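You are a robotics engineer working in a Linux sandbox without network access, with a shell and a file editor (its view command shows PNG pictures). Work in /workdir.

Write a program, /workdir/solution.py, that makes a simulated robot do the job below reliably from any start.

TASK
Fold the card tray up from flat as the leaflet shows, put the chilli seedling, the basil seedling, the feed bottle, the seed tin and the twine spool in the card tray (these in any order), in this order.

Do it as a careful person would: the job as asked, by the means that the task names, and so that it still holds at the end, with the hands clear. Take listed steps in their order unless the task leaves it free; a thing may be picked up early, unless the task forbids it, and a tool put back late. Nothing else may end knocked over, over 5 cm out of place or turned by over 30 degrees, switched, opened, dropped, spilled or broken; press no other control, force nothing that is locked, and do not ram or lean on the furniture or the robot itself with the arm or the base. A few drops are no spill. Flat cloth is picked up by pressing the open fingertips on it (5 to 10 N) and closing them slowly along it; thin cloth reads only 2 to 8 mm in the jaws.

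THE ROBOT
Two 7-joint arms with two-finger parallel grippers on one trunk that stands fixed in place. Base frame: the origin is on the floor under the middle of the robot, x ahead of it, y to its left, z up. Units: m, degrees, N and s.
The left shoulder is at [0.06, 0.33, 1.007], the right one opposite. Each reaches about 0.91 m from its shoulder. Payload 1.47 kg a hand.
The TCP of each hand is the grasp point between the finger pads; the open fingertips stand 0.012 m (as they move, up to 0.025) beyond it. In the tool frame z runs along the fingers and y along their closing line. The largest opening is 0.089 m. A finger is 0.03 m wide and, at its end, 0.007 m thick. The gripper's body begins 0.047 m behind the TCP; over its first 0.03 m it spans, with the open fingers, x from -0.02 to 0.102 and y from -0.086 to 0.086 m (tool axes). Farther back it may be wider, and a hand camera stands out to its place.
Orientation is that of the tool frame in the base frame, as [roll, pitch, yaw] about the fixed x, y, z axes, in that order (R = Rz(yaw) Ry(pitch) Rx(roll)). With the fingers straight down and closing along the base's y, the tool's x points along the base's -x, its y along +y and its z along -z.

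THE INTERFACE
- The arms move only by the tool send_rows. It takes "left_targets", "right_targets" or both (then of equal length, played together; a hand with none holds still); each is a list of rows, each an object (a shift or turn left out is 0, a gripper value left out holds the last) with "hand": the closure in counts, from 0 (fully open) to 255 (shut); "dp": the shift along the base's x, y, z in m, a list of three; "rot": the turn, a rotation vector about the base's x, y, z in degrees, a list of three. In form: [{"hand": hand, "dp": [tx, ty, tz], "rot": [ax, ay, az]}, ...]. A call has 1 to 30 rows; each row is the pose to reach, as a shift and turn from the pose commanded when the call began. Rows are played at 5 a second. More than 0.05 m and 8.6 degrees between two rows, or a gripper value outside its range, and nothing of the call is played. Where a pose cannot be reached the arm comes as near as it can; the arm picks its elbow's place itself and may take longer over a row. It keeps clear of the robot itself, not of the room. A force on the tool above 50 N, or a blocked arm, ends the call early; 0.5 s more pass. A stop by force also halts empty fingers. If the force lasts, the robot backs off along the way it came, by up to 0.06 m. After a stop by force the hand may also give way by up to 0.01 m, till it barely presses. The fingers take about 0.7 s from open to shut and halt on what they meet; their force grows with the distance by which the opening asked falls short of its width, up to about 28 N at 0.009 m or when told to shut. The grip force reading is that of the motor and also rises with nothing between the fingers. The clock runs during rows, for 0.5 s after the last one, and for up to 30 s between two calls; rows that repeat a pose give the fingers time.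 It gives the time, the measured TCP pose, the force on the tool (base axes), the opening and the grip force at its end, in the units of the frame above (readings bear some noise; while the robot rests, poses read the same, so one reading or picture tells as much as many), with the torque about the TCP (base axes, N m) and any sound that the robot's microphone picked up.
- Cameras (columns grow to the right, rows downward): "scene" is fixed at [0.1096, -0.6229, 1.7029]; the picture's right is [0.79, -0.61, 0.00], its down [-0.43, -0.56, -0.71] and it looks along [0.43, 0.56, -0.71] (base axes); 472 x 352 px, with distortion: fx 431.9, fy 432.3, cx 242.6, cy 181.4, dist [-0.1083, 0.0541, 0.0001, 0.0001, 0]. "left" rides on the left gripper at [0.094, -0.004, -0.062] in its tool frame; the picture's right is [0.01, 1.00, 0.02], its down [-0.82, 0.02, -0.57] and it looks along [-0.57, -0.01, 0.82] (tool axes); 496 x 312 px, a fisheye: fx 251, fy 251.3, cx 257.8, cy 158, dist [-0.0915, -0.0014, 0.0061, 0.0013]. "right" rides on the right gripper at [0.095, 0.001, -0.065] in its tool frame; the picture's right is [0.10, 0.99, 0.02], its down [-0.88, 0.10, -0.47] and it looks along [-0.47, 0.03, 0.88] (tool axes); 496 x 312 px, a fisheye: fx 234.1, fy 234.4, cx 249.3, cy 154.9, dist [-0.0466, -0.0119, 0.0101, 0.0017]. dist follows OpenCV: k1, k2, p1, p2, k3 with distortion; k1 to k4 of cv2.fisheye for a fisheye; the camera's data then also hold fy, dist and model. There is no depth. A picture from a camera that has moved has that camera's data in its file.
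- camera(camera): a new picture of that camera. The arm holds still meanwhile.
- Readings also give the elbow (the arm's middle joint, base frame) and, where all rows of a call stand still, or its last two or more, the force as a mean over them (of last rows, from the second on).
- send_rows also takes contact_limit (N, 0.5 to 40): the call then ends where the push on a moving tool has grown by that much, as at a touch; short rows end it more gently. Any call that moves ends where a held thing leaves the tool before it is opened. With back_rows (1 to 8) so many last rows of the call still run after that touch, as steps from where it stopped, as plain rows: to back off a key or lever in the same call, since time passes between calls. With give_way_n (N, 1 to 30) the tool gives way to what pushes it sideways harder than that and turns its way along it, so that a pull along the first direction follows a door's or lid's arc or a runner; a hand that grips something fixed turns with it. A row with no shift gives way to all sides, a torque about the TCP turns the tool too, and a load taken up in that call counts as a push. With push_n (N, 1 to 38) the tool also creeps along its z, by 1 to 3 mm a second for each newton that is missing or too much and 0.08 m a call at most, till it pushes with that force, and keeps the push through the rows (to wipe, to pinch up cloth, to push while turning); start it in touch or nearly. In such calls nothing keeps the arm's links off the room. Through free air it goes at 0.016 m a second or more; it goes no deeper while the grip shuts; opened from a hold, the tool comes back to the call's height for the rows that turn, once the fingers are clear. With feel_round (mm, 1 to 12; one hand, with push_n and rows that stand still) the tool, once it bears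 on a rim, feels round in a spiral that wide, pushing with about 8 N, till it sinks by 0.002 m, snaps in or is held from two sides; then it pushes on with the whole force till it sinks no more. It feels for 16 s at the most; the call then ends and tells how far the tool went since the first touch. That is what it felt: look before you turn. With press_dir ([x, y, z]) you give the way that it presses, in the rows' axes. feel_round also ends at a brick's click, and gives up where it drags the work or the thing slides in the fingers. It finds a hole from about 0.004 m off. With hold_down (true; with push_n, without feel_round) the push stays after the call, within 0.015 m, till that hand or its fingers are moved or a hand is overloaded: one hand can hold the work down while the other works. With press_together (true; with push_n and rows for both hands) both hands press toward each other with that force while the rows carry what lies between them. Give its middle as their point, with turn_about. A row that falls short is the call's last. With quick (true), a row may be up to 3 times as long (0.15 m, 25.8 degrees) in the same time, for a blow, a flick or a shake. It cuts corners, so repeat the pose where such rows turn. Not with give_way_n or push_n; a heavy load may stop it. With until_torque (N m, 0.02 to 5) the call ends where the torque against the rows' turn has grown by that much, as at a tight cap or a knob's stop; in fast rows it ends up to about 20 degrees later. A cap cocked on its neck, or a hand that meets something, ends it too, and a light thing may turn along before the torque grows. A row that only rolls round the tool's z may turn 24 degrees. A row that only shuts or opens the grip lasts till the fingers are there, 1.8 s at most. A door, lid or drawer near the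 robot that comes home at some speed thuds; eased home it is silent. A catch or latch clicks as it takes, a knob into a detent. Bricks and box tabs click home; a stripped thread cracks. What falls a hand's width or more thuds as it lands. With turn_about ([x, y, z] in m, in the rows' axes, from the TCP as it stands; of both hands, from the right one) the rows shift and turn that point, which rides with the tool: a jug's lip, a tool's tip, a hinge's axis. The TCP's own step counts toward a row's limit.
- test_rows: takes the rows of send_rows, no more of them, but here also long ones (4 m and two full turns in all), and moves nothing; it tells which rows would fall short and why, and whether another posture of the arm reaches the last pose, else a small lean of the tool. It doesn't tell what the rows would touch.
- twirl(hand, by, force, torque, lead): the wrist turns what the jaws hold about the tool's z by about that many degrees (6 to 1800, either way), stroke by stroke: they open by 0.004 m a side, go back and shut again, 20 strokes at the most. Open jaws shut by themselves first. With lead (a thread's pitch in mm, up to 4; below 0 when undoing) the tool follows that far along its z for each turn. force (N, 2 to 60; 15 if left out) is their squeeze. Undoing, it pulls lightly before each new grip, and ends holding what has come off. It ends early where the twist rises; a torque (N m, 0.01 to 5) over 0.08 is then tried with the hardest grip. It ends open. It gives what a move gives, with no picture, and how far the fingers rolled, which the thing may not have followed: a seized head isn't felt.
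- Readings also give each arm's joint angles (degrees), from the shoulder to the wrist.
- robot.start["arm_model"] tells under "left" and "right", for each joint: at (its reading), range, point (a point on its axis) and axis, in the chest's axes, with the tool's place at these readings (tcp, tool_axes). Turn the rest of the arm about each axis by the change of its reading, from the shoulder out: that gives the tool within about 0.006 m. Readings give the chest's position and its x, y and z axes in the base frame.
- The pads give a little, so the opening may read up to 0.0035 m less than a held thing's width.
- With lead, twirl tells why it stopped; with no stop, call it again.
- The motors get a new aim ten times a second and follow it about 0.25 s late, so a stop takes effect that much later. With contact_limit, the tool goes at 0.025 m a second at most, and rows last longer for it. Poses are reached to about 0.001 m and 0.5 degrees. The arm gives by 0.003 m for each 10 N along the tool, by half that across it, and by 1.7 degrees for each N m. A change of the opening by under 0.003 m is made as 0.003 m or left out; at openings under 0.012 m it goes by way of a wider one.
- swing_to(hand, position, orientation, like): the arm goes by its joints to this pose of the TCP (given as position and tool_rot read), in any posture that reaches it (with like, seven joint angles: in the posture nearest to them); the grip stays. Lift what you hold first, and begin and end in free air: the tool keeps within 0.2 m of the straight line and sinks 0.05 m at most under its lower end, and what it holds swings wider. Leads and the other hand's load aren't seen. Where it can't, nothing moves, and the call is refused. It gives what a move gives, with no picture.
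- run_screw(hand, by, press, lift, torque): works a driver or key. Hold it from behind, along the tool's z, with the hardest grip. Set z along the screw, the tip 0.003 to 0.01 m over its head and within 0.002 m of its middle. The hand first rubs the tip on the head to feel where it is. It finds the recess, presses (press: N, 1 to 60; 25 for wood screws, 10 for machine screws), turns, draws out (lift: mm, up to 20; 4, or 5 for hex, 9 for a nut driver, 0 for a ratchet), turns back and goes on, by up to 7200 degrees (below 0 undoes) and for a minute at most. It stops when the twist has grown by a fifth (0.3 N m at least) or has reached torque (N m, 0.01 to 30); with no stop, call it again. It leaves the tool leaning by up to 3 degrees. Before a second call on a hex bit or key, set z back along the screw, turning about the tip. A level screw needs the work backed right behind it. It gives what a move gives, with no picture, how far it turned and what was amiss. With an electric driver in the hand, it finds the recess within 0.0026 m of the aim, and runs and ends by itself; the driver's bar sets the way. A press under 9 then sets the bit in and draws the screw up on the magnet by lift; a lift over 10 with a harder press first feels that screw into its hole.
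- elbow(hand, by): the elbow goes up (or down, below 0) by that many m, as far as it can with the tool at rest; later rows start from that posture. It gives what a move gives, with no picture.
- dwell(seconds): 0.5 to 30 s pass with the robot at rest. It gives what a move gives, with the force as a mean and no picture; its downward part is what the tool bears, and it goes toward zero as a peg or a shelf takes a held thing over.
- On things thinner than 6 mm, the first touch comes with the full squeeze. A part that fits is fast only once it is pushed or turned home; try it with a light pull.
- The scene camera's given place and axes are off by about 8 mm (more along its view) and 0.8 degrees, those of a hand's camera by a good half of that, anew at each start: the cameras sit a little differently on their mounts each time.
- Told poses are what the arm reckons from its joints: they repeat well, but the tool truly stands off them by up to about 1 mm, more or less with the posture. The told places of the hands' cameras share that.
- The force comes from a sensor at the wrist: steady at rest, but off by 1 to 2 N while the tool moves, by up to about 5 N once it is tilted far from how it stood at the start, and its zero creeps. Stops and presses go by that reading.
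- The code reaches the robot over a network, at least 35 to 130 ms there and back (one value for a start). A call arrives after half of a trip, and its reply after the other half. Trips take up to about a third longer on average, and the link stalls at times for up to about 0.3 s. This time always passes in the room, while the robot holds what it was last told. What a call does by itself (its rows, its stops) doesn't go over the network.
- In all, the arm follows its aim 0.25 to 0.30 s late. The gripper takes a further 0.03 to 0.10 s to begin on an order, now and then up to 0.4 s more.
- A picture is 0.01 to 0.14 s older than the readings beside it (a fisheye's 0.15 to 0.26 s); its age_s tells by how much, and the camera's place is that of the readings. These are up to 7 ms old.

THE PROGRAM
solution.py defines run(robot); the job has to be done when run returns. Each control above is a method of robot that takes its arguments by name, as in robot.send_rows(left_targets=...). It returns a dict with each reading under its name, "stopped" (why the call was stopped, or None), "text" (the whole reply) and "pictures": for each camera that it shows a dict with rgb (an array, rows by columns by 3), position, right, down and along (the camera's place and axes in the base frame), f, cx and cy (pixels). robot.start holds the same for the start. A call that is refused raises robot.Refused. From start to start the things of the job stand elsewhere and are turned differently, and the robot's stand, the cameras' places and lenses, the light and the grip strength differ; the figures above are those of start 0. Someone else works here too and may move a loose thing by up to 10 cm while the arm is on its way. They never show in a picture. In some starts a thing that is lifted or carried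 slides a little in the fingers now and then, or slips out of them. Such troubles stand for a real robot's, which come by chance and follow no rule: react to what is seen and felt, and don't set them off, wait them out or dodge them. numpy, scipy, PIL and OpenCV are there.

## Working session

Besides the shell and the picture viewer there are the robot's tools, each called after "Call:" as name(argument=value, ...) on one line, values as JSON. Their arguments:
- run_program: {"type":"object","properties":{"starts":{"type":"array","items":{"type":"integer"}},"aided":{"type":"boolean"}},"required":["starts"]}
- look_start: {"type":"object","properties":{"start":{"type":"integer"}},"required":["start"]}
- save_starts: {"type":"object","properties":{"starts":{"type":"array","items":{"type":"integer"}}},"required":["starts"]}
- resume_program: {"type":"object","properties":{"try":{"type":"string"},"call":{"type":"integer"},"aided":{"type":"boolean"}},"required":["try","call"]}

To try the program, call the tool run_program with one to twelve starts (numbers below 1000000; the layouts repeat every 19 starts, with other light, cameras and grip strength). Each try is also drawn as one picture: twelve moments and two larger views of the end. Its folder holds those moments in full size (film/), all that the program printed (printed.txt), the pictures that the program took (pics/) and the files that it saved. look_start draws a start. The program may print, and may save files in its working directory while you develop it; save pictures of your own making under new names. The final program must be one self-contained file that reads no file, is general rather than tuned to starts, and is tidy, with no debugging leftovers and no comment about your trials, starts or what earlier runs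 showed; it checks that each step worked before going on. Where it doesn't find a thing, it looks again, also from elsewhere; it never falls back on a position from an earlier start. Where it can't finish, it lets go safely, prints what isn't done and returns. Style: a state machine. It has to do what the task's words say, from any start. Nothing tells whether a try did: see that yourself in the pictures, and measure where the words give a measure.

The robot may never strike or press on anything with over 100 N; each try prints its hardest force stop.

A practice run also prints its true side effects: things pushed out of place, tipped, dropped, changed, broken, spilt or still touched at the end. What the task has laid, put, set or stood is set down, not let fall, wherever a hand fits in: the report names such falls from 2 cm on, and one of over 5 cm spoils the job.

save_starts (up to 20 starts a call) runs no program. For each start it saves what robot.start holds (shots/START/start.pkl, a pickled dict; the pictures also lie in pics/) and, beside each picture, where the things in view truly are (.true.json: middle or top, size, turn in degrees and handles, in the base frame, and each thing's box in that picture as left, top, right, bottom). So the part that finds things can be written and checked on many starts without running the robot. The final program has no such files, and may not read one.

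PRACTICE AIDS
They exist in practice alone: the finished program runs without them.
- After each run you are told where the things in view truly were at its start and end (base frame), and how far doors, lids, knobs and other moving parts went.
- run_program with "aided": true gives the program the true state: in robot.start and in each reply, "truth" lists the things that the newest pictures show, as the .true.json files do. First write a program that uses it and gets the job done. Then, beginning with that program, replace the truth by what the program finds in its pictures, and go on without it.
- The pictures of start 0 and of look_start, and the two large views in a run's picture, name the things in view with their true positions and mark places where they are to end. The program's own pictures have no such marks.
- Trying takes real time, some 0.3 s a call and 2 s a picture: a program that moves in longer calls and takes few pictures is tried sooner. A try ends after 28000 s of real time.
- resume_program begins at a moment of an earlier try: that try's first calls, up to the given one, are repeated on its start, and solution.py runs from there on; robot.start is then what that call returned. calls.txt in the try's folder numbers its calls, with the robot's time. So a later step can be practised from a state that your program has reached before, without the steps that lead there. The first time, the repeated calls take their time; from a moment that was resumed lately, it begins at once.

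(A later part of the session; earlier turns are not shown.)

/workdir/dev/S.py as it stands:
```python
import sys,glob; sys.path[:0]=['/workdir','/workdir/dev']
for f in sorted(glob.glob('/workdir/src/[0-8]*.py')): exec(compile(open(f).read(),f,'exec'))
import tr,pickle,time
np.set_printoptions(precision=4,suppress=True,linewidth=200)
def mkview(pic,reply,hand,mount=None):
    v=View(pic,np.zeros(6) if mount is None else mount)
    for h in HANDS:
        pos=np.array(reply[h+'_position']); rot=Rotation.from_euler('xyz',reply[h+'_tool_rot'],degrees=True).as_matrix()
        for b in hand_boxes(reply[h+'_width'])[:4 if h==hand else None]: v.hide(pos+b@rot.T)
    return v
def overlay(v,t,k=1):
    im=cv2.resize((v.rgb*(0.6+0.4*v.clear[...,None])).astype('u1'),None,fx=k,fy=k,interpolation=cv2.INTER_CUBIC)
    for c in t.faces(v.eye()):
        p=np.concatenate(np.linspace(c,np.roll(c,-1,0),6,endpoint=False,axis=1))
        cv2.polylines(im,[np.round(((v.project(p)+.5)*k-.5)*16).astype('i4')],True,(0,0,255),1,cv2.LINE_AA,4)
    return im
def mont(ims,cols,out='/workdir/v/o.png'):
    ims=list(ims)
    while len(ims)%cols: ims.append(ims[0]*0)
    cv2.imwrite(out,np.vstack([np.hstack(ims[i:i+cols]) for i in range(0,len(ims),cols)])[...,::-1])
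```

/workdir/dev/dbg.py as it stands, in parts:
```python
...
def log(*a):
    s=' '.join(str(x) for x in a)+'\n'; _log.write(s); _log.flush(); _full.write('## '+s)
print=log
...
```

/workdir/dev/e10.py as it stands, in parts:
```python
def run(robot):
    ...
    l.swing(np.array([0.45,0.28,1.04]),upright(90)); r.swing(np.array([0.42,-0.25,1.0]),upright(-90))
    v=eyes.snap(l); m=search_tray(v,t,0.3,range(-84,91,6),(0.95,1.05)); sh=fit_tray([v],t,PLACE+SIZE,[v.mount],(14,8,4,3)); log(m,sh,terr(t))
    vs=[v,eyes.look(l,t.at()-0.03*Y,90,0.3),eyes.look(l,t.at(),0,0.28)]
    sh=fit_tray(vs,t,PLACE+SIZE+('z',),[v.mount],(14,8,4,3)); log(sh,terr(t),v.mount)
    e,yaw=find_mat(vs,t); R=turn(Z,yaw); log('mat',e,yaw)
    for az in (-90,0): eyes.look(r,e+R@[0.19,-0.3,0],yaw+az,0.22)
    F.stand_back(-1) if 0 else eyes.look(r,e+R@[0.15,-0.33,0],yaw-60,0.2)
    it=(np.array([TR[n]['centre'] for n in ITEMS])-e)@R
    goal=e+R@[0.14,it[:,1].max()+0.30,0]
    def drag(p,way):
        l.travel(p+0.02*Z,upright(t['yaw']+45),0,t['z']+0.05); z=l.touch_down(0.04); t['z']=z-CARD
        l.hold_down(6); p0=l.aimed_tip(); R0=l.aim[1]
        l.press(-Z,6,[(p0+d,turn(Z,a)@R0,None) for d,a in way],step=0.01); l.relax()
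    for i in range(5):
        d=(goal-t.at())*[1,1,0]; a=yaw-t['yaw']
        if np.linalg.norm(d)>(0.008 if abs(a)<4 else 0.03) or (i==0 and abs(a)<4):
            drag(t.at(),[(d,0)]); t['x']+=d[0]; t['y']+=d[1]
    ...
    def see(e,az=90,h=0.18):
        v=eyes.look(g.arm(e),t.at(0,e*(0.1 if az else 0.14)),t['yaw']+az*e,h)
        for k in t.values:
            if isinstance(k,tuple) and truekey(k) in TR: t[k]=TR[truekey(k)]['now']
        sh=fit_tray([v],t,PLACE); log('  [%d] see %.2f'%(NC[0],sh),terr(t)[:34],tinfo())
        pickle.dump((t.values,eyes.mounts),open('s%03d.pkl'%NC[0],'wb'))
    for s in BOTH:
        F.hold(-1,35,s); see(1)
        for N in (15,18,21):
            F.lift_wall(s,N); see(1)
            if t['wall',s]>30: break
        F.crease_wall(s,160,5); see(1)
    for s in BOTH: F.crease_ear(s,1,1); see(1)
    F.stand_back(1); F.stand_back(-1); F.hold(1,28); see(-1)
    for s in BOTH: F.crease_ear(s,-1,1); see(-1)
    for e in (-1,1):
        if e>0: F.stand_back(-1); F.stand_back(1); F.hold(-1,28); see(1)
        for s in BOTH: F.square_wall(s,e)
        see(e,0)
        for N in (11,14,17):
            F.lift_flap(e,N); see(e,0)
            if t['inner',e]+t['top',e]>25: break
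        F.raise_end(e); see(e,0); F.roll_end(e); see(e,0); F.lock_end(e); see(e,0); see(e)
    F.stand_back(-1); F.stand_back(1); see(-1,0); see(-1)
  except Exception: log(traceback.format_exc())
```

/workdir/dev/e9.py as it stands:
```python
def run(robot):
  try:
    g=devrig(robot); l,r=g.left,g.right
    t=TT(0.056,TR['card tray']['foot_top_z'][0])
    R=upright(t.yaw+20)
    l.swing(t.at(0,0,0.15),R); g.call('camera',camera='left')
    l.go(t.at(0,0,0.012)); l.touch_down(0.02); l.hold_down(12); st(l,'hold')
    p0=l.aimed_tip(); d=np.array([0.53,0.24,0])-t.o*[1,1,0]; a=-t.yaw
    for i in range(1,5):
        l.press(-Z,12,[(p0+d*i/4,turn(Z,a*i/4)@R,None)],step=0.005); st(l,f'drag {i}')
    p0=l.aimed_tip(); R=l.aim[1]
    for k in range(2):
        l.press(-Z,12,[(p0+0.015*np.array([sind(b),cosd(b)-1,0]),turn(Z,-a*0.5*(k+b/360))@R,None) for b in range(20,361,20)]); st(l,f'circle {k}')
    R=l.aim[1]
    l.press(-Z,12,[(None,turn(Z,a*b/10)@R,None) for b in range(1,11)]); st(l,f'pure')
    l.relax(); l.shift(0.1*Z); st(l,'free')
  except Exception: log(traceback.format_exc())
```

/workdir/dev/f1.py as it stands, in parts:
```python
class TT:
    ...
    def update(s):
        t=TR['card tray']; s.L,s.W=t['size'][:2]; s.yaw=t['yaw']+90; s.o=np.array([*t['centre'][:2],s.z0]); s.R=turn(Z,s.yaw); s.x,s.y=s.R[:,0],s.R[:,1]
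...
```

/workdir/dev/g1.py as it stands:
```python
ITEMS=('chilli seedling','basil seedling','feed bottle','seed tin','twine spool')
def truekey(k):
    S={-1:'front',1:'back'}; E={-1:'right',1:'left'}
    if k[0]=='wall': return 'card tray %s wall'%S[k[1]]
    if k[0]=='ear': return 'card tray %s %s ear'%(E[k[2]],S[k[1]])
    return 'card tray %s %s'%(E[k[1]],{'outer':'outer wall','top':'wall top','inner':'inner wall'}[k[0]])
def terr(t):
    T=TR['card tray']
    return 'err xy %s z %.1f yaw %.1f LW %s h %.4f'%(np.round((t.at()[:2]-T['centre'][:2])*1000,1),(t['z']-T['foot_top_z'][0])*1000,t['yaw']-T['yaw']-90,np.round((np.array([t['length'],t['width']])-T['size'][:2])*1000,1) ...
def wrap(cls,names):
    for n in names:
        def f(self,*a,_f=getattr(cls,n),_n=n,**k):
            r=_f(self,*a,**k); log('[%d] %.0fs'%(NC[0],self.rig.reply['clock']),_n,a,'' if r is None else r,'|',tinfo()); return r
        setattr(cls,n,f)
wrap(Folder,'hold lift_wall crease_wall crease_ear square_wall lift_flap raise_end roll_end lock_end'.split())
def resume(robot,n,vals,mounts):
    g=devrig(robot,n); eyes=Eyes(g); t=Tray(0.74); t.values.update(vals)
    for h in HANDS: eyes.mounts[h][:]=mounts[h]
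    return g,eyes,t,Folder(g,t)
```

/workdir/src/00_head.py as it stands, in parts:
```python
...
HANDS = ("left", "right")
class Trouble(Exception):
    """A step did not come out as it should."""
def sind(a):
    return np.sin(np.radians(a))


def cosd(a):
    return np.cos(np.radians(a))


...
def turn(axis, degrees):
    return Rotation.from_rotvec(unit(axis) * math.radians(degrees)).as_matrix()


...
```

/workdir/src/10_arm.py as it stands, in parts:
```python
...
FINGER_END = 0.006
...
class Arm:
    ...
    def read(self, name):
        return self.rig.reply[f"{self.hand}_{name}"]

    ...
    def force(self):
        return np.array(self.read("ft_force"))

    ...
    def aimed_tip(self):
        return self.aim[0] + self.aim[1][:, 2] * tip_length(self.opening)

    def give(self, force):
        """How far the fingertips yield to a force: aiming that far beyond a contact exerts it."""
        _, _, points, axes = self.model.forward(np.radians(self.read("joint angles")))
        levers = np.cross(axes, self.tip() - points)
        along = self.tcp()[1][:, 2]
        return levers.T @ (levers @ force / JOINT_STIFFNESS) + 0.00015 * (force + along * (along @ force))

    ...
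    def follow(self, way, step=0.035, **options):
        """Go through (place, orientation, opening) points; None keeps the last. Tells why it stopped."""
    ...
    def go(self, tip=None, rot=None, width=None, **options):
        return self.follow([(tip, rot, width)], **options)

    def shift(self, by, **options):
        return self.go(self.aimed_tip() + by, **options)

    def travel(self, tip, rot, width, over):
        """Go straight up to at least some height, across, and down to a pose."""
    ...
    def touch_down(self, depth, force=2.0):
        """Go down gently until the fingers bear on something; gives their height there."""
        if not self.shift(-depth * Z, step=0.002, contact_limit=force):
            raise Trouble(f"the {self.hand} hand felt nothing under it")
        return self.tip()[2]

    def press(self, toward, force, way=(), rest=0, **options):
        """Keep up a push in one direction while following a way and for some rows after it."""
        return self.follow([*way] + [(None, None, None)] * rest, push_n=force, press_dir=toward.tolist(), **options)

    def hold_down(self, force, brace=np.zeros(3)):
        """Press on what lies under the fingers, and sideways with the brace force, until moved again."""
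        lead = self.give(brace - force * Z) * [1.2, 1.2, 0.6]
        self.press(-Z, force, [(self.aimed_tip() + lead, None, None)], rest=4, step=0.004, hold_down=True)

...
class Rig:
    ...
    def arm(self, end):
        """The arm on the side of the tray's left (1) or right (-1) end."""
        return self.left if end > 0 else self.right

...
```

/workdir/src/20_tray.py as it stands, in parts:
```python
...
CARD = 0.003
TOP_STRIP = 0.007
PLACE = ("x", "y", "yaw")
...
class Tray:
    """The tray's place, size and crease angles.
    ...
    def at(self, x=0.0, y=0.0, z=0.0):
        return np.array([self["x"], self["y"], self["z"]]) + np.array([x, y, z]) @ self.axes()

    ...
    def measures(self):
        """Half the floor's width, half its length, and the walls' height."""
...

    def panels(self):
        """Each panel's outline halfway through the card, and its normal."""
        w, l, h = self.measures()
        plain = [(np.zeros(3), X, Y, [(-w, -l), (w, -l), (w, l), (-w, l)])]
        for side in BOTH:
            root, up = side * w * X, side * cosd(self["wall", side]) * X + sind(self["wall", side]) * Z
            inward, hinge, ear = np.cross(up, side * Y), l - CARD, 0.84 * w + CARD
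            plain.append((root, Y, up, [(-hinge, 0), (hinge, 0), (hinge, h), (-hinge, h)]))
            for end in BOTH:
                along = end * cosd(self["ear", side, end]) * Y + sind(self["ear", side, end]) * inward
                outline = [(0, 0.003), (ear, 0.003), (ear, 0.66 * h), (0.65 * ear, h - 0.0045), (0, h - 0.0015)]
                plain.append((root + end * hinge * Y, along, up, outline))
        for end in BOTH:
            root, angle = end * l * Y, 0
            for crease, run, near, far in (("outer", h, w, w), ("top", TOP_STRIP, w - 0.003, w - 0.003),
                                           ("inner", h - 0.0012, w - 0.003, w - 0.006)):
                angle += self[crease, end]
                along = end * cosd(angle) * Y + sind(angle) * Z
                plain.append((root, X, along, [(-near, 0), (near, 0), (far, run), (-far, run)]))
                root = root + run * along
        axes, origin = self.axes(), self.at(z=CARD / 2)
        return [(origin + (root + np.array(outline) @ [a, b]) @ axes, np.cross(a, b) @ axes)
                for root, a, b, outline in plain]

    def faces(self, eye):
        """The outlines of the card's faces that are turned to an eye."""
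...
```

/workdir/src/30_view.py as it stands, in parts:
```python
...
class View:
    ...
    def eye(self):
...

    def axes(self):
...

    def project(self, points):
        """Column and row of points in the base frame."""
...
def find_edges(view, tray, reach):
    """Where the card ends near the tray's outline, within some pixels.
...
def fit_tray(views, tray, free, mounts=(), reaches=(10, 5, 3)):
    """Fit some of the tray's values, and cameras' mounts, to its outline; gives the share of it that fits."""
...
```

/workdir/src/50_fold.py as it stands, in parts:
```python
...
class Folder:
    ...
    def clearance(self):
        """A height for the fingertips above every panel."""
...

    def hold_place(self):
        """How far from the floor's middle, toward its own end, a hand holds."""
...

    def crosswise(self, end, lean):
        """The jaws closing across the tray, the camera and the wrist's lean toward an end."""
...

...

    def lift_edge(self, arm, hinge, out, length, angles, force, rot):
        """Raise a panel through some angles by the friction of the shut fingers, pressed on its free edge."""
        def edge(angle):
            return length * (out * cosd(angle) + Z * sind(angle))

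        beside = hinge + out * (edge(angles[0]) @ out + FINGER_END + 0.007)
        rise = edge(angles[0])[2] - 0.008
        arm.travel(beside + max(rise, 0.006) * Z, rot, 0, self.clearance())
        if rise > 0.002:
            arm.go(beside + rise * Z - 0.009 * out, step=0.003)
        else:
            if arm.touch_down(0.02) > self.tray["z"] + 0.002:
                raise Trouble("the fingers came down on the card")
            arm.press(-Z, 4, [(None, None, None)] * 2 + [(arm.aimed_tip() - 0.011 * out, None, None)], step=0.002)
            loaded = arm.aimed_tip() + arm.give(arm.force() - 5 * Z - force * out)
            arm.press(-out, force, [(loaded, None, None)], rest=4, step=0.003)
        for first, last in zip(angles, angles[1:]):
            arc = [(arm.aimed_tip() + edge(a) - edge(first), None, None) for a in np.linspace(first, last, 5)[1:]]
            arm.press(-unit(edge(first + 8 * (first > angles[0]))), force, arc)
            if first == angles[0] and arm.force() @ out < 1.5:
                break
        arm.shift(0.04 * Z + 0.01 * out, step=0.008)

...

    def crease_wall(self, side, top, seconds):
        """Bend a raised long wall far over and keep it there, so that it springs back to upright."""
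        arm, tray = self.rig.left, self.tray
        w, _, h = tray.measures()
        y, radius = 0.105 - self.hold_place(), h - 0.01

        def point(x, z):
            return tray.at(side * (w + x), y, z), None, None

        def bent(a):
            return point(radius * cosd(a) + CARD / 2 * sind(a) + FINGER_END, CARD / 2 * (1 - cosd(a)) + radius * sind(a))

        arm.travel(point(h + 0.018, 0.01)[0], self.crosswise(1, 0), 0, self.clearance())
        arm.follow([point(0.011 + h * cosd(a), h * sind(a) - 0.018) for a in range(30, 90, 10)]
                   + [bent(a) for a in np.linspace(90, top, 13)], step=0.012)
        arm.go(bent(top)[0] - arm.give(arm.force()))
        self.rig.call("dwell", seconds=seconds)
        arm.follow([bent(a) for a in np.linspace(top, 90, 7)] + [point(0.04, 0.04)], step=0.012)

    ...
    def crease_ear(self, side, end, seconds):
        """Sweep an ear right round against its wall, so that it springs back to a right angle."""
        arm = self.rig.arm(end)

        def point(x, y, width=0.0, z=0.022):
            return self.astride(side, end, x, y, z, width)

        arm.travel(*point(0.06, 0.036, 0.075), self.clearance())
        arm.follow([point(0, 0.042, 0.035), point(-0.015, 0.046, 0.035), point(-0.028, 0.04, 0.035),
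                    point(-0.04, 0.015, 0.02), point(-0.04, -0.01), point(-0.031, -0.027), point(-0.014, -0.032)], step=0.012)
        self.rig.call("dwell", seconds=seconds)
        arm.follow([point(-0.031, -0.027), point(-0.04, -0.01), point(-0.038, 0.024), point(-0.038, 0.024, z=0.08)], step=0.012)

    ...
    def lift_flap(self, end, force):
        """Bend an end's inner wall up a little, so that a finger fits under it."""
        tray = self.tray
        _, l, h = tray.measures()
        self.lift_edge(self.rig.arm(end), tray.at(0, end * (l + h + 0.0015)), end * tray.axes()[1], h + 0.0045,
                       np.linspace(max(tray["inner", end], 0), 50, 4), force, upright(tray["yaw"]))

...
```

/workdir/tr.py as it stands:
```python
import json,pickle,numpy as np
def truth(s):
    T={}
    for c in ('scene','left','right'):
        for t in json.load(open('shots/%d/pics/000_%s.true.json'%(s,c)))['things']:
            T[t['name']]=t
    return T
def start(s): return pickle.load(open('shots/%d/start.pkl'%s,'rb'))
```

```bash
cd /workdir && cat >> dev/S.py <<'E'
def load(run,n,mounts=None):
    d=pickle.load(open('/workdir/runs/%s/p%03d.pkl'%(run,n),'rb'))
    v=mkview(d['pic'],d['reply'],d['cam'],None if mounts is None else mounts[d['cam']]); v.T={t['name']:t for t in d['truth'] or []}; v.cam=d['cam']; v.n=n; v.reply=d['reply']
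    return v
def pics(run): return sorted(int(f[-7:-4]) for f in glob.glob('/workdir/runs/%s/p[0-9][0-9][0-9].pkl'%run))
def truetray(T,h):
    c=T['card tray']; t=Tray(c['foot_top_z'][0]); t.values.update(x=c['centre'][0],y=c['centre'][1],yaw=c['yaw']+90,length=c['size'][0],width=c['size'][1],height=h); return t
E
cat > dev/t3.py <<'E'
from S import *
run='028_start3'; M={h:np.zeros(6) for h in HANDS}
ns=[n for n in pics(run) if n<=78][-7:]; vs=[load(run,n,M) for n in ns]; print(ns)
t=truetray(vs[0].T,0.0528); t['z']=0.7458
print(fit_tray(vs,t,PLACE,list(M.values()),(14,8,4,3)),t.at(),t['yaw'],M)
for v in vs:
    W,N,Fd,_=find_edges(v,t,3); P=W@np.concatenate(t.faces(v.eye())); r=((Fd-v.project(P))*N).sum(1); mm=np.linalg.norm(P-v.eye(),axis=1)/v.picture['f']*1000
    L=np.abs((P-t.at())@t.axes().T); w,l,h=t.measures()
    cl=np.where(L[:,1]<l-0.003,0,np.where(L[:,1]>l+2*h+0.004,1,np.where(L[:,0]<w,2,np.where(L[:,0]<w+0.66*h,3,np.where(L[:,0]<w+h-0.0046,4,5)))))
    print(v.n,v.cam,' '.join('%s %5.2fpx %5.2fmm(%d)'%(n,np.median(r[cl==i]),np.median((r*mm)[cl==i]),(cl==i).sum()) for i,n in enumerate('wall end side earend cham eartop'.split()) if (cl==i).any()))
mont([overlay(vs[2],t,3)],1)
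E
python3 dev/t3.py
```

```text
[59, 62, 65, 68, 72, 75, 78]
0.9397769516728625 [0.3754 0.2494 0.7458] -2.51747414288257 {'left': array([ 0.0008,  0.0009, -0.0038,  0.0069, -0.0088, -0.0026]), 'right': array([ 0.0016, -0.0007,  0.0047, -0.0054,  0.0072,  0.0044])}
59 left wall -0.05px -0.07mm(88) end -0.21px -0.34mm(56) side  0.27px  0.43mm(44) earend  1.20px  1.88mm(21) cham  0.24px  0.38mm(12) eartop -0.12px -0.19mm(24)
62 left wall -0.07px -0.08mm(68) end -0.01px -0.01mm(28) side  0.27px  0.36mm(22) earend  2.50px  3.21mm(12) cham  0.56px  0.72mm(8) eartop -0.32px -0.40mm(16)
65 left wall -0.07px -0.09mm(38) end -0.05px -0.06mm(40) side  0.17px  0.23mm(33) earend  1.11px  1.61mm(7) cham  0.23px  0.34mm(8) eartop -0.16px -0.23mm(16)
68 left wall -0.01px -0.02mm(85) end -0.47px -0.90mm(28) side  0.27px  0.40mm(39) earend  0.50px  0.88mm(12) cham  0.24px  0.32mm(16) eartop -0.28px -0.32mm(24)
72 right wall -0.02px -0.02mm(66) end -0.19px -0.25mm(28) side  0.51px  0.65mm(22) earend  2.50px  3.06mm(12) cham  0.51px  0.65mm(8) eartop -0.17px -0.20mm(16)
75 right wall -0.10px -0.11mm(58) end -0.45px -0.68mm(53) side  0.23px  0.27mm(42) earend  1.13px  1.64mm(18) cham  0.16px  0.20mm(8) eartop -0.24px -0.28mm(23)
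78 right wall  0.01px  0.01mm(82) end -0.30px -0.57mm(28) side  0.22px  0.35mm(43) earend  1.84px  2.16mm(24) cham  0.15px  0.22mm(16) eartop -0.24px -0.29mm(24)
```

View /workdir/v/o.png

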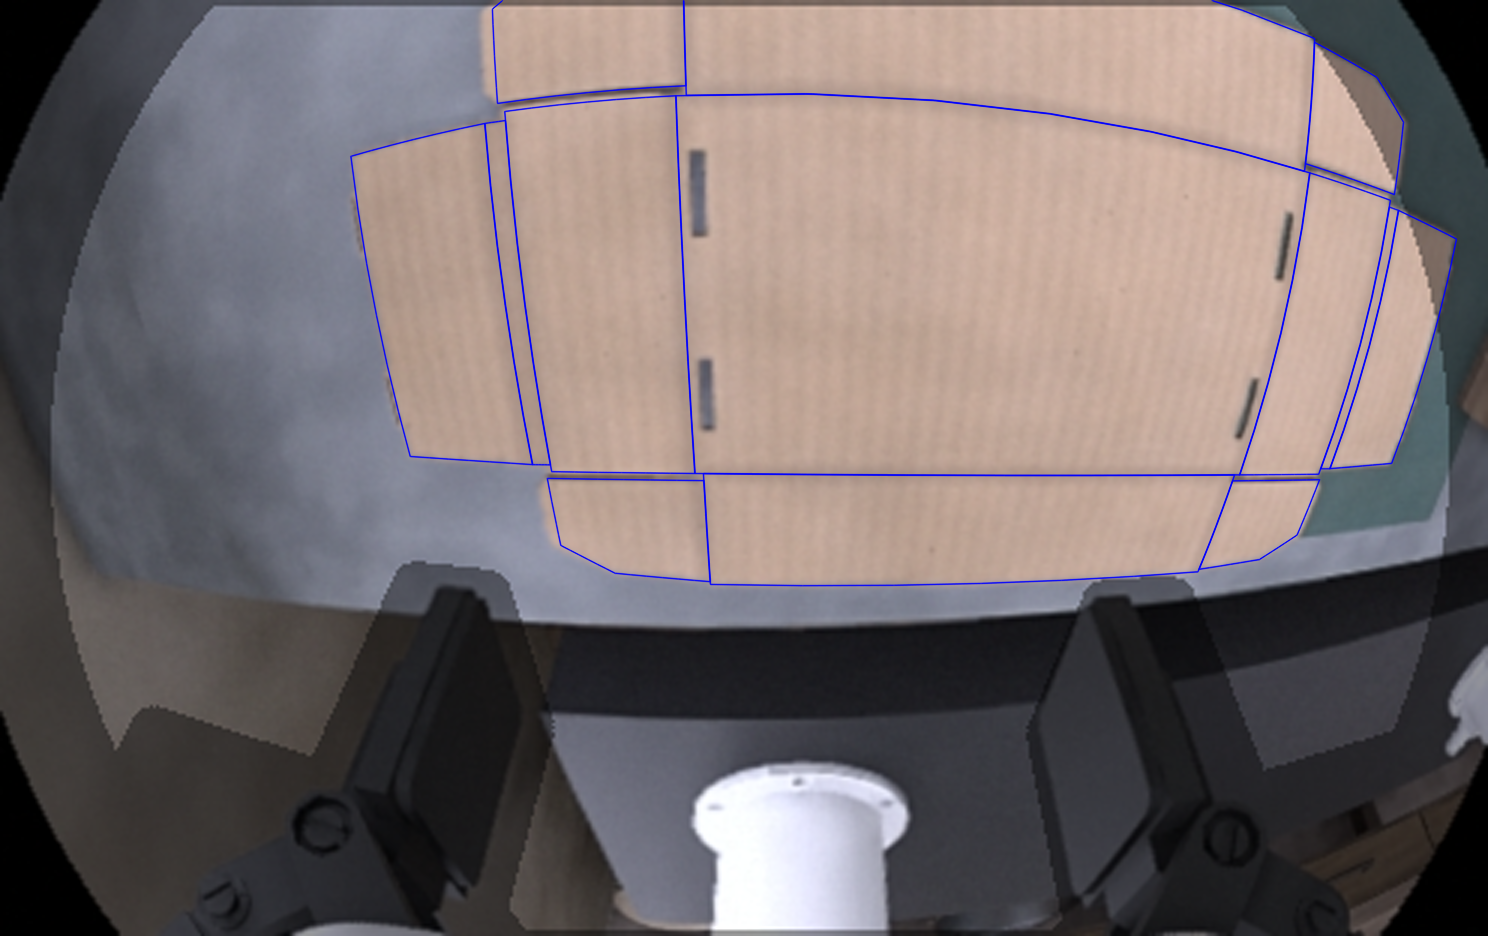

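```bash
cd /workdir && python3 - <<'E'
s=open('src/20_tray.py').read()
s=s.replace("0.84 * w + CARD","0.935 * w").replace("(0.65 * ear, h - 0.0045), (0, h - 0.0015)","(0.62 * ear, h - 0.0047), (0, h - 0.0018)").replace("(ear, 0.66 * h)","(ear, 0.64 * h)")
s=s.replace('("top", TOP_STRIP, w - 0.003, w - 0.003)','("top", TOP_STRIP, w - 0.0026, w - 0.0026)').replace('("inner", h - 0.0012, w - 0.003, w - 0.006)','("inner", h - 0.0015, w - 0.0026, w - 0.0056)')
open('src/20_tray.py','w').write(s)
s=open('src/50_fold.py').read()
a=s.index('    def lift_edge'); b=s.index('    def crease_wall')
s=s[:a]+'''    def lift_edge(self, arm, hinge, out, length, angle, top, force, rot):
        """Raise a panel by the friction of the shut fingers on its free edge.

        A flat panel's edge lies level with the fingers' very end, so it is first flexed once:
        that leaves it a little off the table, where the fingers' side gets a firm purchase on it.
        """
        def edge(a):
            return length * (out * cosd(a) + Z * sind(a))

        def arc(first, last):
            return [(arm.aimed_tip() + edge(a) - edge(first), None, None) for a in np.linspace(first, last, 7)[1:]]

        def carried(first, last, push):
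            arm.press(-out, push, arc(first, last))
            return arm.force() @ out > 0.3 * push

        def engage():
            if rise < 0.002:
                if arm.touch_down(0.02) > self.tray["z"] + 0.002:
                    raise Trouble("the fingers came down on the card")
                arm.press(-Z, 4, [(None, None, None)] * 2 + [(arm.aimed_tip() - 0.009 * out, None, None)], step=0.002)
            else:
                arm.go(beside + rise * Z - 0.008 * out, step=0.003)
            loaded = arm.aimed_tip() + arm.give((arm.force() @ out - force) * out)
            arm.press(-out, force, [(loaded, None, None)], rest=4, step=0.003)

        beside, rise = hinge + out * (length * cosd(angle) + FINGER_END + 0.005), length * sind(angle) - 0.008
        arm.travel(beside + max(rise, 0.006) * Z, rot, 0, self.clearance())
        engage()
        if angle < 4:
            if not carried(0, 22, force):
                return arm.shift(0.04 * Z)
            carried(22, 11, 0.7 * force)
            arm.go(beside + 0.006 * Z, step=0.002)
            engage()
        middle = min(angle + 22, 44)
        if carried(angle, middle, force) and carried(middle, 46, force):
            arm.follow(arc(46, top))
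        return arm.shift(0.03 * Z + 0.025 * out, step=0.008)

    def lift_wall(self, side, force):
        tray = self.tray
        w, _, h = tray.measures()
        self.lift_edge(self.rig.left, tray.at(side * w, 0.03 - self.hold_place()), side * tray.axes()[0], h,
                       max(tray["wall", side], 0), 72, force, self.crosswise(1, 0))

'''+s[b:]
s=s.replace('''np.linspace(max(tray["inner", end], 0), 50, 4), force''','''max(tray["inner", end], 0), 52, force''')
s=s.replace('''        arm.follow([point(0, 0.042, 0.035), point(-0.015, 0.046, 0.035), point(-0.028, 0.04, 0.035),
                    point(-0.04, 0.015, 0.02), point(-0.04, -0.01), point(-0.031, -0.027), point(-0.014, -0.032)], step=0.012)''',
'''        arm.follow([point(x, y, 0.042) for x, y in ((0, 0.042), (-0.015, 0.046), (-0.028, 0.04), (-0.04, 0.015), (-0.042, -0.008))]
                   + [point(-0.031, -0.027, 0.03), point(-0.014, -0.032)], step=0.012)''')
open('src/50_fold.py','w').write(s)
s=open('dev/e10.py').read()
s=s.replace("l.hold_down(6)","l.hold_down(12)").replace("l.press(-Z,6,[(p0+d,turn(Z,a)@R0,None) for d,a in way],step=0.01)","l.press(-Z,12,[(p0+d,turn(Z,a)@R0,None) for d,a in way],step=0.008)")
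s=s.replace("goal=e+R@[0.14,it[:,1].max()+0.30,0]","goal=e+R@[0.14,it[:,1].max()+0.30,0]; goal+=R[:,0]*np.clip(0.43-goal[0],0,0.035)")
s=s.replace("(15,18,21)","(14,15,17)").replace("if t['wall',s]>30: break","if t['wall',s]>24: break\n        else: return").replace("if t['inner',e]+t['top',e]>25: break","if t['inner',e]+t['top',e]>15: break\n        else: return").replace("(11,14,17)","(10,11,13)")
open('dev/e10.py','w').write(s)
E
cat > dev/lg <<'E'
#!/bin/bash
grep -v "stops so far: [0-9]*'\]" /workdir/runs/$1/log.txt | sed -E "s/; the commanded.*//; s/ z -?[0-9.]+ yaw/ yaw/; s/, 0\.7[0-9]*\] /] /" | cut -c1-${2:-190}
E
chmod +x dev/lg; dev/mk dev/g1.py dev/e10.py
```

```text
(no output)
```

Call:
run_program(starts=[3,0], aided=true)

```text
start 3: the program ran to its end; ended at 604 s after 325 calls; force stops 0; side effects: none; picture: runs/030_start3/film.png
truly, at the start (base frame, m): card tray middle [0.437, 0.192, 0.748], turned -134.0 degrees; chilli seedling middle [0.375, -0.056, 0.795], turned -22.0 degrees; card tray inside top [0.44, 0.189, 0.749], turned -134.0 degrees; basil seedling middle [0.385, -0.135, 0.795], turned -145.0 degrees; feed bottle middle [0.53, -0.12, 0.793], turned -110.0 degrees; seed tin middle [0.439, -0.091, 0.776], turned -68.0 degrees; twine spool middle [0.454, -0.157, 0.78], turned 176.0 degrees; card tray back wall middle [0.503, 0.128, 0.748], turned to 0.0 degrees (shut 90.0, open 0.0); card tray front wall middle [0.371, 0.256, 0.748], turned to 0.0 degrees (shut 90.0, open 0.0); card tray right outer wall middle [0.34, 0.093, 0.748], turned to 0.0 degrees (shut 90.0, open 0.0); parts board middle [0.431, -0.117, 0.75], turned -108.0 degrees; card tray right back ear middle [0.406, 0.03, 0.748],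 turned to 0.0 degrees (shut 90.0, open 0.0); card tray right front ear middle [0.276, 0.156, 0.748], turned to 0.0 degrees (shut 90.0, open 0.0); card tray right wall top middle [0.32, 0.071, 0.748], turned to 0.0 degrees (shut 90.0, open 0.0); card tray left outer wall middle [0.533, 0.291, 0.748], turned to 0.0 degrees (shut 90.0, open 0.0); card tray left back ear middle [0.598, 0.227, 0.748], turned to 0.0 degrees (shut 90.0, open 0.0)
truly, at the end (base frame, m): card tray middle [0.422, 0.247, 0.748], turned -95.0 degrees; chilli seedling middle [0.369, -0.061, 0.795], turned -19.0 degrees; card tray inside top [0.426, 0.246, 0.749], turned -95.0 degrees; basil seedling middle [0.385, -0.135, 0.795], turned -145.0 degrees; feed bottle middle [0.53, -0.12, 0.793], turned -110.0 degrees; seed tin middle [0.439, -0.091, 0.776], turned -68.0 degrees; twine spool middle [0.454, -0.157, 0.78], turned 176.0 degrees; card tray left inner wall middle [0.435, 0.38, 0.809], turned to 34.1 degrees (shut 90.0, open 0.0); card tray right wall top middle [0.412, 0.139, 0.801], turned to 86.8 degrees (shut 90.0, open 0.0); card tray left wall top middle [0.437, 0.397, 0.786], turned to 55.2 degrees (shut 90.0, open 0.0); card tray right inner wall middle [0.412, 0.142, 0.775], turned to 92.4 degrees (shut 90.0, open 0.0); card tray right outer wall middle [0.412, 0.135, 0.775], turned to 89.5 degrees (shut 90.0, open 0.0); card tray left outer wall middle [0.435, 0.378, 0.765], turned to 40.5 degrees (shut 90.0, open 0.0); card tray left front ear middle [0.397, 0.358, 0.772], turned to 89.1 degrees (shut 90.0, open 0.0); card tray left back ear middle [0.468, 0.352, 0.773], turned to 88.5 degrees (shut 90.0, open 0.0); card tray front wall middle [0.357, 0.253, 0.775], turned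 to 91.4 degrees (shut 90.0, open 0.0)
truly, parts that move: card tray back wall turns from 90 (shut) to 0 (open) degrees: 0 at the start, 0 to 158.5 on the way, 91.3 at the end; card tray front wall turns from 90 (shut) to 0 (open) degrees: 0 at the start, 0 to 158.5 on the way, 91.4 at the end; card tray right outer wall turns from 90 (shut) to 0 (open) degrees: 0 at the start, 0 to 90.5 on the way, 89.5 at the end; card tray right back ear turns from 90 (shut) to 0 (open) degrees: 0 at the start, -70.9 to 171.6 on the way, 89.6 at the end; card tray right front ear turns from 90 (shut) to 0 (open) degrees: 0 at the start, -71.2 to 171.3 on the way, 89.9 at the end; card tray right wall top turns from 90 (shut) to 0 (open) degrees: 0 at the start, 0 to 97.9 on the way, 86.8 at the end; card tray left outer wall turns from 90 (shut) to 0 (open) degrees: 0 at the start, 0 to 90.6 on the way, 40.5 at the end; card tray left back ear turns from 90 (shut) to 0 (open) degrees: 0 at the start, -70.9 to 172 on the way, 88.5 at the end

start 0: the program ran to its end; ended at 212 s after 118 calls; force stops 0; side effects: the hand isn't clear of order tray; picture: runs/030_start0/film.png
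truly, at the start (base frame, m): card tray middle [0.674, 0.212, 0.742], turned -115.0 degrees; chilli seedling middle [0.533, -0.104, 0.788], turned -71.0 degrees; card tray inside top [0.677, 0.211, 0.743], turned -115.0 degrees; basil seedling middle [0.546, -0.194, 0.788], turned -173.0 degrees; feed bottle middle [0.67, -0.109, 0.787], turned 93.0 degrees; seed tin middle [0.594, -0.126, 0.768], turned -28.0 degrees; twine spool middle [0.62, -0.201, 0.774], turned 152.0 degrees; card tray right front ear middle [0.532, 0.122, 0.742], turned to 0.0 degrees (shut 90.0, open 0.0); card tray front wall middle [0.59, 0.251, 0.742], turned to 0.0 degrees (shut 90.0, open 0.0); card tray right outer wall middle [0.614, 0.081, 0.742], turned to 0.0 degrees (shut 90.0, open 0.0); card tray right wall top middle [0.601, 0.053, 0.742], turned to 0.0 degrees (shut 90.0, open 0.0); card tray right inner wall middle [0.588, 0.026, 0.742], turned to 0.0 degrees (shut 90.0, open 0.0); card tray right back ear middle [0.697, 0.046, 0.742], turned to 0.0 degrees (shut 90.0, open 0.0); seed cloth middle [0.708, -0.396, 0.765], its own corners [[0.617, -0.353, 0.754], [0.682, -0.398, 0.741], [0.794, -0.435, 0.741], [0.711, -0.355, 0.779]], 14% lying open; card tray left front ear middle [0.651, 0.379, 0.742], turned to 0.0 degrees (shut 90.0, open 0.0); card tray back wall middle [0.758, 0.174, 0.742], turned to 0.0 degrees (shut 90.0, open 0.0)
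truly, at the end (base frame, m): card tray middle [0.664, 0.206, 0.742], turned -105.0 degrees; chilli seedling middle [0.533, -0.104, 0.788], turned -71.0 degrees; card tray inside top [0.668, 0.205, 0.744], turned -105.0 degrees; basil seedling middle [0.546, -0.194, 0.788], turned -173.0 degrees; feed bottle middle [0.67, -0.109, 0.787], turned 93.0 degrees; seed tin middle [0.594, -0.126, 0.768], turned -28.0 degrees; twine spool middle [0.62, -0.201, 0.774], turned 152.0 degrees; card tray front wall middle [0.575, 0.23, 0.742], turned to -0.0 degrees (shut 90.0, open 0.0); card tray right outer wall middle [0.627, 0.067, 0.742], turned to 0.0 degrees (shut 90.0, open 0.0); card tray right wall top middle [0.619, 0.037, 0.742], turned to 0.0 degrees (shut 90.0, open 0.0); card tray right front ear middle [0.54, 0.093, 0.742], turned to 0.0 degrees (shut 90.0, open 0.0); card tray right back ear middle [0.715, 0.045, 0.742], turned to 0.0 degrees (shut 90.0, open 0.0); card tray back wall middle [0.753, 0.182, 0.742], turned to 0.0 degrees (shut 90.0, open 0.0); card tray right inner wall middle [0.611, 0.007, 0.742], turned to 0.0 degrees (shut 90.0, open 0.0); card tray left front ear middle [0.613, 0.366, 0.742], turned to 0.0 degrees (shut 90.0, open 0.0); card tray left outer wall middle [0.702, 0.345, 0.742], turned to 0.0 degrees (shut 90.0, open 0.0)
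truly, parts that move: card tray right front ear turns from 90 (shut) to 0 (open) degrees: 0 at the start, 0 to 0 on the way, 0 at the end; card tray front wall turns from 90 (shut) to 0 (open) degrees: 0 at the start, 0 to 0 on the way, -0 at the end; card tray right outer wall turns from 90 (shut) to 0 (open) degrees: 0 at the start, 0 to 0 on the way, 0 at the end; card tray right wall top turns from 90 (shut) to 0 (open) degrees: 0 at the start, 0 to 0 on the way, 0 at the end; card tray right inner wall turns from 90 (shut) to 0 (open) degrees: 0 at the start, 0 to 0 on the way, 0 at the end; card tray right back ear turns from 90 (shut) to 0 (open) degrees: 0 at the start, 0 to 0 on the way, 0 at the end; card tray left front ear turns from 90 (shut) to 0 (open) degrees: 0 at the start, 0 to 0 on the way, 0 at the end; card tray back wall turns from 90 (shut) to 0 (open) degrees: 0 at the start, 0 to 0 on the way, 0 at the end
```

```bash
cd /workdir; for s in 3 0; do dev/lg 030_start$s 170 | grep -v " see "; done
```

```text
0.5928818 1.0 err xy [-4.7  0.5] yaw -0.2 LW [0.7 0. ] h 0.0527
1.0 err xy [-1.5 -0.1] yaw -0.3 LW [-1.7 -0.7] h 0.0524 [ 0.0013  0.0002  0.0002  0.0055 -0.0054 -0.0077]
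mat [0.265  0.1497 0.7442] -0.7638931274414062
align [-0.0055  0.0514  0.    ] 43.6 0.6477925 0.975 err xy [-0.5  0.3] yaw -0.2 LW [-1.7 -0.7] h 0.0524  [0.434, 0.234] -134.0 t0
align [-0.0035  0.009  -0.    ] 43.5 0.69118357 0.9053497942386831 err xy [-0.2 -0. ] yaw -0.3 LW [-1.7 -0.7] h 0.0524  [0.34, 0.266] -103.0 t0
align [ 0.0902 -0.0227 -0.    ] 12.6 0.60311776 1.0 err xy [-0.2 -0. ] yaw -0.6 LW [-1.7 -0.7] h 0.0524  [0.413, 0.247] -103.0 t0
align [ 0.0172 -0.0037 -0.    ] 12.9 0.5528492 1.0 err xy [-0.1 -0.3] yaw -0.0 LW [-1.7 -0.7] h 0.0524  [0.383, 0.25] -95.0 t0
align [ 0.0471 -0.0064 -0.    ] 4.3 0.599883 1.0 err xy [-0.2 -0.6] yaw -0.1 LW [-1.7 -0.7] h 0.0524  [0.42, 0.245] -95.0 t0
[81] calib 0.998576512455516 err xy [-0.4 -0.8] yaw 0.2 LW [1.3 1.1] h 0.0531 {'left': array([ 0.001 ,  0.0014, -0.0064,  0.0065, -0.0076, -0.0026]), 'right': array([ 0.0
[85] 150s hold (-1, 35, -1)  |  [0.42, 0.245] -95.0 t0
[102] 180s lift_wall (-1, 14)  | fw=37 [0.422, 0.246] -96.0 t0
[110] 201s crease_wall (-1, 160, 5)  | fw=82 lfe=-39 rfe=-39 [0.422, 0.246] -96.0 t0
[118] 218s hold (-1, 35, 1)  | fw=82 lfe=-39 rfe=-39 [0.422, 0.246] -96.0 t0
[135] 246s lift_wall (1, 14)  | bw=38 fw=82 lfe=-39 rfe=-39 [0.422, 0.247] -96.0 t0
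[143] 266s crease_wall (1, 160, 5)  | bw=82 fw=82 lbe=-37 lfe=-39 rbe=-38 rfe=-39 [0.422, 0.246] -96.0 t0
[150] 280s crease_ear (-1, 1, 1)  | bw=82 fw=82 lbe=-37 lfe=94 rbe=-38 rfe=-39 [0.422, 0.247] -95.0 t0
[157] 294s crease_ear (1, 1, 1)  | bw=82 fw=82 lbe=94 lfe=94 rbe=-38 rfe=-39 [0.423, 0.246] -96.0 t0
[167] 314s hold (1, 28)  | bw=82 fw=82 lbe=94 lfe=94 rbe=-38 rfe=-39 [0.423, 0.247] -96.0 t0
[174] 330s crease_ear (-1, -1, 1)  | bw=82 fw=76 lbe=94 lfe=94 rbe=-38 rfe=96 [0.423, 0.247] -96.0 t0
[181] 344s crease_ear (1, -1, 1)  | bw=78 fw=77 lbe=94 lfe=94 rbe=94 rfe=96 [0.423, 0.247] -96.0 t0
[187] 354s square_wall (-1, -1)  | bw=78 fw=92 lbe=94 lfe=94 rbe=94 rfe=96 [0.423, 0.247] -96.0 t0
[190] 361s square_wall (1, -1)  | bw=92 fw=92 lbe=94 lfe=94 rbe=94 rfe=96 [0.423, 0.247] -96.0 t0
[207] 391s lift_flap (-1, 10)  | bw=92 fw=92 lbe=94 lfe=94 rbe=94 rfe=96 riw=2 rwt=14 [0.423, 0.247] -96.0 t0
[214] 406s raise_end (-1,)  | bw=92 fw=92 lbe=94 lfe=94 rbe=94 rfe=96 riw=4 row=40 rwt=15 [0.423, 0.247] -96.0 t0
[223] 427s roll_end (-1,) 0.0091 | bw=91 fw=91 lbe=94 lfe=94 rbe=90 rfe=90 riw=103 row=90 rwt=76 [0.423, 0.247] -96.0 t0
  [228] right ['heard: click, click', "stopped in row 8 (right hand): the force on the tool changed by as much as was asked
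[231] 437s lock_end (-1,)  | bw=91 fw=91 lbe=94 lfe=94 rbe=90 rfe=90 riw=92 row=90 rwt=87 [0.423, 0.247] -96.0 t0
[244] 462s hold (-1, 28)  | bw=91 fw=91 lbe=94 lfe=94 rbe=90 rfe=90 riw=92 row=90 rwt=87 [0.422, 0.247] -96.0 t0
[250] 472s square_wall (-1, 1)  | bw=91 fw=91 lbe=94 lfe=94 rbe=90 rfe=90 riw=92 row=90 rwt=87 [0.422, 0.247] -96.0 t0
[253] 479s square_wall (1, 1)  | bw=91 fw=91 lbe=94 lfe=94 rbe=90 rfe=90 riw=92 row=90 rwt=87 [0.422, 0.247] -96.0 t0
[270] 509s lift_flap (1, 10)  | bw=91 fw=91 lbe=94 lfe=94 lwt=14 rbe=90 rfe=90 riw=92 row=90 rwt=87 [0.422, 0.247] -95.0 t0
[286] 536s lift_flap (1, 11)  | bw=91 fw=91 lbe=94 lfe=94 liw=2 lwt=20 rbe=90 rfe=90 riw=92 row=90 rwt=87 [0.422, 0.246] -95.0 t0
[293] 550s raise_end (1,)  | bw=91 fw=91 lbe=94 lfe=94 liw=3 low=87 lwt=21 rbe=90 rfe=90 riw=92 row=90 rwt=87 [0.422, 0.247] -95.0 t0
[302] 570s roll_end (1,) 0.0217 | bw=91 fw=91 lbe=91 lfe=91 liw=34 low=89 lwt=55 rbe=90 rfe=90 riw=92 row=90 rwt=87 [0.422, 0.246] -95.0 t0
[310] 581s lock_end (1,)  | bw=91 fw=91 lbe=88 lfe=89 liw=48 low=31 lwt=62 rbe=90 rfe=90 riw=92 row=90 rwt=87 [0.422, 0.247] -95.0 t0
0.6176521 1.0 err xy [-3.   0.7] yaw 0.6 LW [-5.  -1.2] h 0.0544
1.0 err xy [ 0.3 -0.2] yaw 0.2 LW [1.  0.9] h 0.0554 [ 0.0012 -0.0027 -0.0023 -0.0043  0.0074 -0.0033]
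mat [0.4643 0.1758 0.7314] -14.036239624023438
align [-0.0563  0.0015  0.    ] 10.7 0.44166055 0.596078431372549 err xy [8.4 3.1] yaw -0.9 LW [1.  0.9] h 0.0554  [0.629, 0.213] -115.0 t0
align [-0.0194 -0.0029 -0.    ] 11.9 0.42315978 0.4581818181818182 err xy [-0.1 -5. ] yaw 0.3 LW [1.  0.9] h 0.0554  [0.602, 0.22] -108.0 t0
align [ 0.0161 -0.0017 -0.    ] 3.7 0.45007208 0.31851851851851853 err xy [ 1.1 -5.3] yaw -0.0 LW [1.  0.9] h 0.0554  [0.614, 0.217] -108.0 t0
align [ 0.0029  0.0016 -0.    ] 4.0 0.4198921 0.3283582089552239 err xy [ 2.2 -6. ] yaw -0.8 LW [1.  0.9] h 0.0554  [0.605, 0.218] -105.0 t0
align [ 0.0108  0.0013 -0.    ] 1.8 0.4419836 0.44280442804428044 err xy [ 1.  -5.2] yaw -0.5 LW [1.  0.9] h 0.0554  [0.611, 0.218] -105.0 t0
[80] calib 0.9974457215836526 err xy [0.4 0. ] yaw -0.5 LW [0.4 0.2] h 0.0552 {'left': array([ 0.0005,  0.0022, -0.0081, -0.0043,  0.0079, -0.0056]), 'right': array([-0.0
  [84] right ['stopped in row 11 (right hand): the arm was blocked
[84] 151s hold (-1, 35, -1)  |  [0.611, 0.218] -105.0 t0
[93] 166s lift_wall (-1, 14)  |  [0.631, 0.213] -105.0 t0
[111] 204s lift_wall (-1, 15)  |  [0.664, 0.206] -105.0 t0
Traceback (most recent call last):
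  File "solution.py", line 845, in run
    F.lift_wall(s,N); see(1)
    ~~~~~~~~~~~^^^^^
  File "solution.py", line 800, in f
    r=_f(self,*a,**k); log('[%d] %.0fs'%(NC[0],self.rig.reply['clock']),_n,a,'' if r is None else r,'|',tinfo()); return r
  File "solution.py", line 641, in lift_wall
    self.lift_edge(self.rig.left, tray.at(side * w, 0.03 - self.hold_place()), side * tray.axes()[0], h,
    ~~~~~~~~~~~~~~^^^^^^^^^^^^^^^^^^^^^^^^^^^^^^^^^^^^^^^^^^^^^^^^^^^^^^^^^^^^^^^^^^^^^^^^^^^^^^^^^^^^^^
  File "solution.py", line 626, in lift_edge
    engage()
    ~~~~~~^^
  File "solution.py", line 617, in engage
    raise Trouble("the fingers came down on the card")
<run_path>.Trouble: the fingers came down on the card
```

```bash
cd /workdir && dev/fl 030_start0 81 84 s/zz//; dev/fl 030_start3 38 40; dev/fl 030_start3 288 302 's/q\[[^]]*\] //; s/bw=.*lfe=[0-9]* //; s/rbe.*t0//'; cat > dev/t4.py <<'E'
from S import *
run=sys.argv[1]; last={}
for n in pics(run):
    d=pickle.load(open('/workdir/runs/%s/p%03d.pkl'%(run,n),'rb'))
    for t in d['truth'] or []:
        if 'card tray' in t['name']: continue
        p=last.get(t['name'])
        if p and np.linalg.norm(np.array(p[1])-t['centre'])>0.002: print(t['name'],p,'->',n,t['centre'])
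        last[t['name']]=(n,t['centre'])
E
python3 dev/t4.py 030_start3
```

```text
81 right t=139.2 p[0.6207 0.1583 0.8102] F[-0.3, 0.0, 0.4] w0.0 g22.1 q[ 37  56   4  57   5  56 142] |  [0.611, 0.218, 0.742] -105.0 t0 
82 right t=145.9 p[0.621  0.1583 0.7511] F[-0.3, 0.1, 0.0] w0.0 g22.5 q[ 37  61   4  58   6  50 141] |  [0.611, 0.218, 0.742] -105.0 t0 
83 right t=147.5 p[0.6212 0.1582 0.7461] F[0.1, 0.3, 0.7] w0.0 g22.4 q[ 37  62   4  58   6  49 141] |  [0.611, 0.218, 0.742] -105.0 t0 ["stopped in row 5 (right hand): touch
84 right t=150.9 p[0.6206 0.1584 0.7468] F[0.1, -0.1, 0.7] w0.0 g22.0 q[ 38  58   3  65   6  43 141] |  [0.611, 0.218, 0.742] -105.0 t0 ['stopped in row 11 (right hand): the arm was blocked
38 left t=66.9 p[0.34   0.2667 0.7659] F[-0.2, 0.1, 0.1] w0.0 g20.0 |  [0.34, 0.266, 0.748] -103.0 t0 
39 left t=69.7 p[0.341  0.2667 0.7488] F[0.6, -0.1, 0.8] w0.0 g21.9 |  [0.34, 0.266, 0.748] -103.0 t0 ["stopped in row 11 (left hand): touch
40 left t=71.5 p[0.3409 0.2668 0.7485] F[1.7, 1.9, 12.7] w0.0 g22.2 |  [0.34, 0.266, 0.748] -103.0 t0 
288 dwell right t=538.5 p[0.4162 0.1968 0.752 ] F[-1.1, -1.4, 28.2] w0.0 g22.1 | liw=2 lwt=20  
290 left t=540.6 p[0.441  0.4437 0.7646] F[1.2, 0.6, -0.3] w0.0498 g0.1 | liw=2 lwt=20  
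291 left t=543.9 p[0.439  0.426  0.7911] F[-1.7, 0.2, -1.2] w0.003 g24.7 | liw=9 low=15 lwt=36  
292 left t=546.9 p[0.4325 0.3591 0.8353] F[-2.1, 2.5, -1.2] w0.003 g25.3 | liw=-4 low=87 lwt=8  
293 left t=549.5 p[0.4357 0.3865 0.8864] F[0.4, -0.1, 0.0] w0.0502 g0.0 | liw=3 low=87 lwt=21  
294 left t=550.7 p[0.4475 0.3827 0.9263] F[0.0, -0.2, 0.0] w0.0889 g0.0 | liw=3 low=87 lwt=21  
295 dwell right t=551.8 p[0.4162 0.1968 0.752 ] F[-1.1, -1.6, 28.1] w0.0 g22.1 | liw=3 low=87 lwt=21  
297 left t=553.9 p[0.442  0.4615 0.8004] F[0.4, -0.2, 0.3] w0.0 g19.3 | liw=3 low=87 lwt=21  
298 left t=557.3 p[0.4344 0.3766 0.8173] F[0.9, 1.2, 0.0] w0.0 g19.1 | liw=3 low=74 lwt=24  
299 left t=562.3 p[0.4339 0.3453 0.776 ] F[0.4, 9.2, 10.3] w0.0262 g6.9 | liw=44 low=91 lwt=99  
300 left t=565.9 p[0.4334 0.3484 0.7657] F[0.2, 1.2, 9.3] w0.0217 g23.3 | liw=64 low=89 lwt=96  
301 left t=566.7 p[0.4335 0.3485 0.7657] F[0.1, 1.2, 9.7] w0.0217 g23.7 | liw=64 low=89 lwt=96  
302 left t=569.7 p[0.4315 0.3489 0.8285] F[0.4, -0.4, 0.0] w0.0304 g0.1 | liw=34 low=89 lwt=55  
chilli seedling (210, [0.375, -0.056, 0.795]) -> 217 [0.369, -0.061, 0.795]
```

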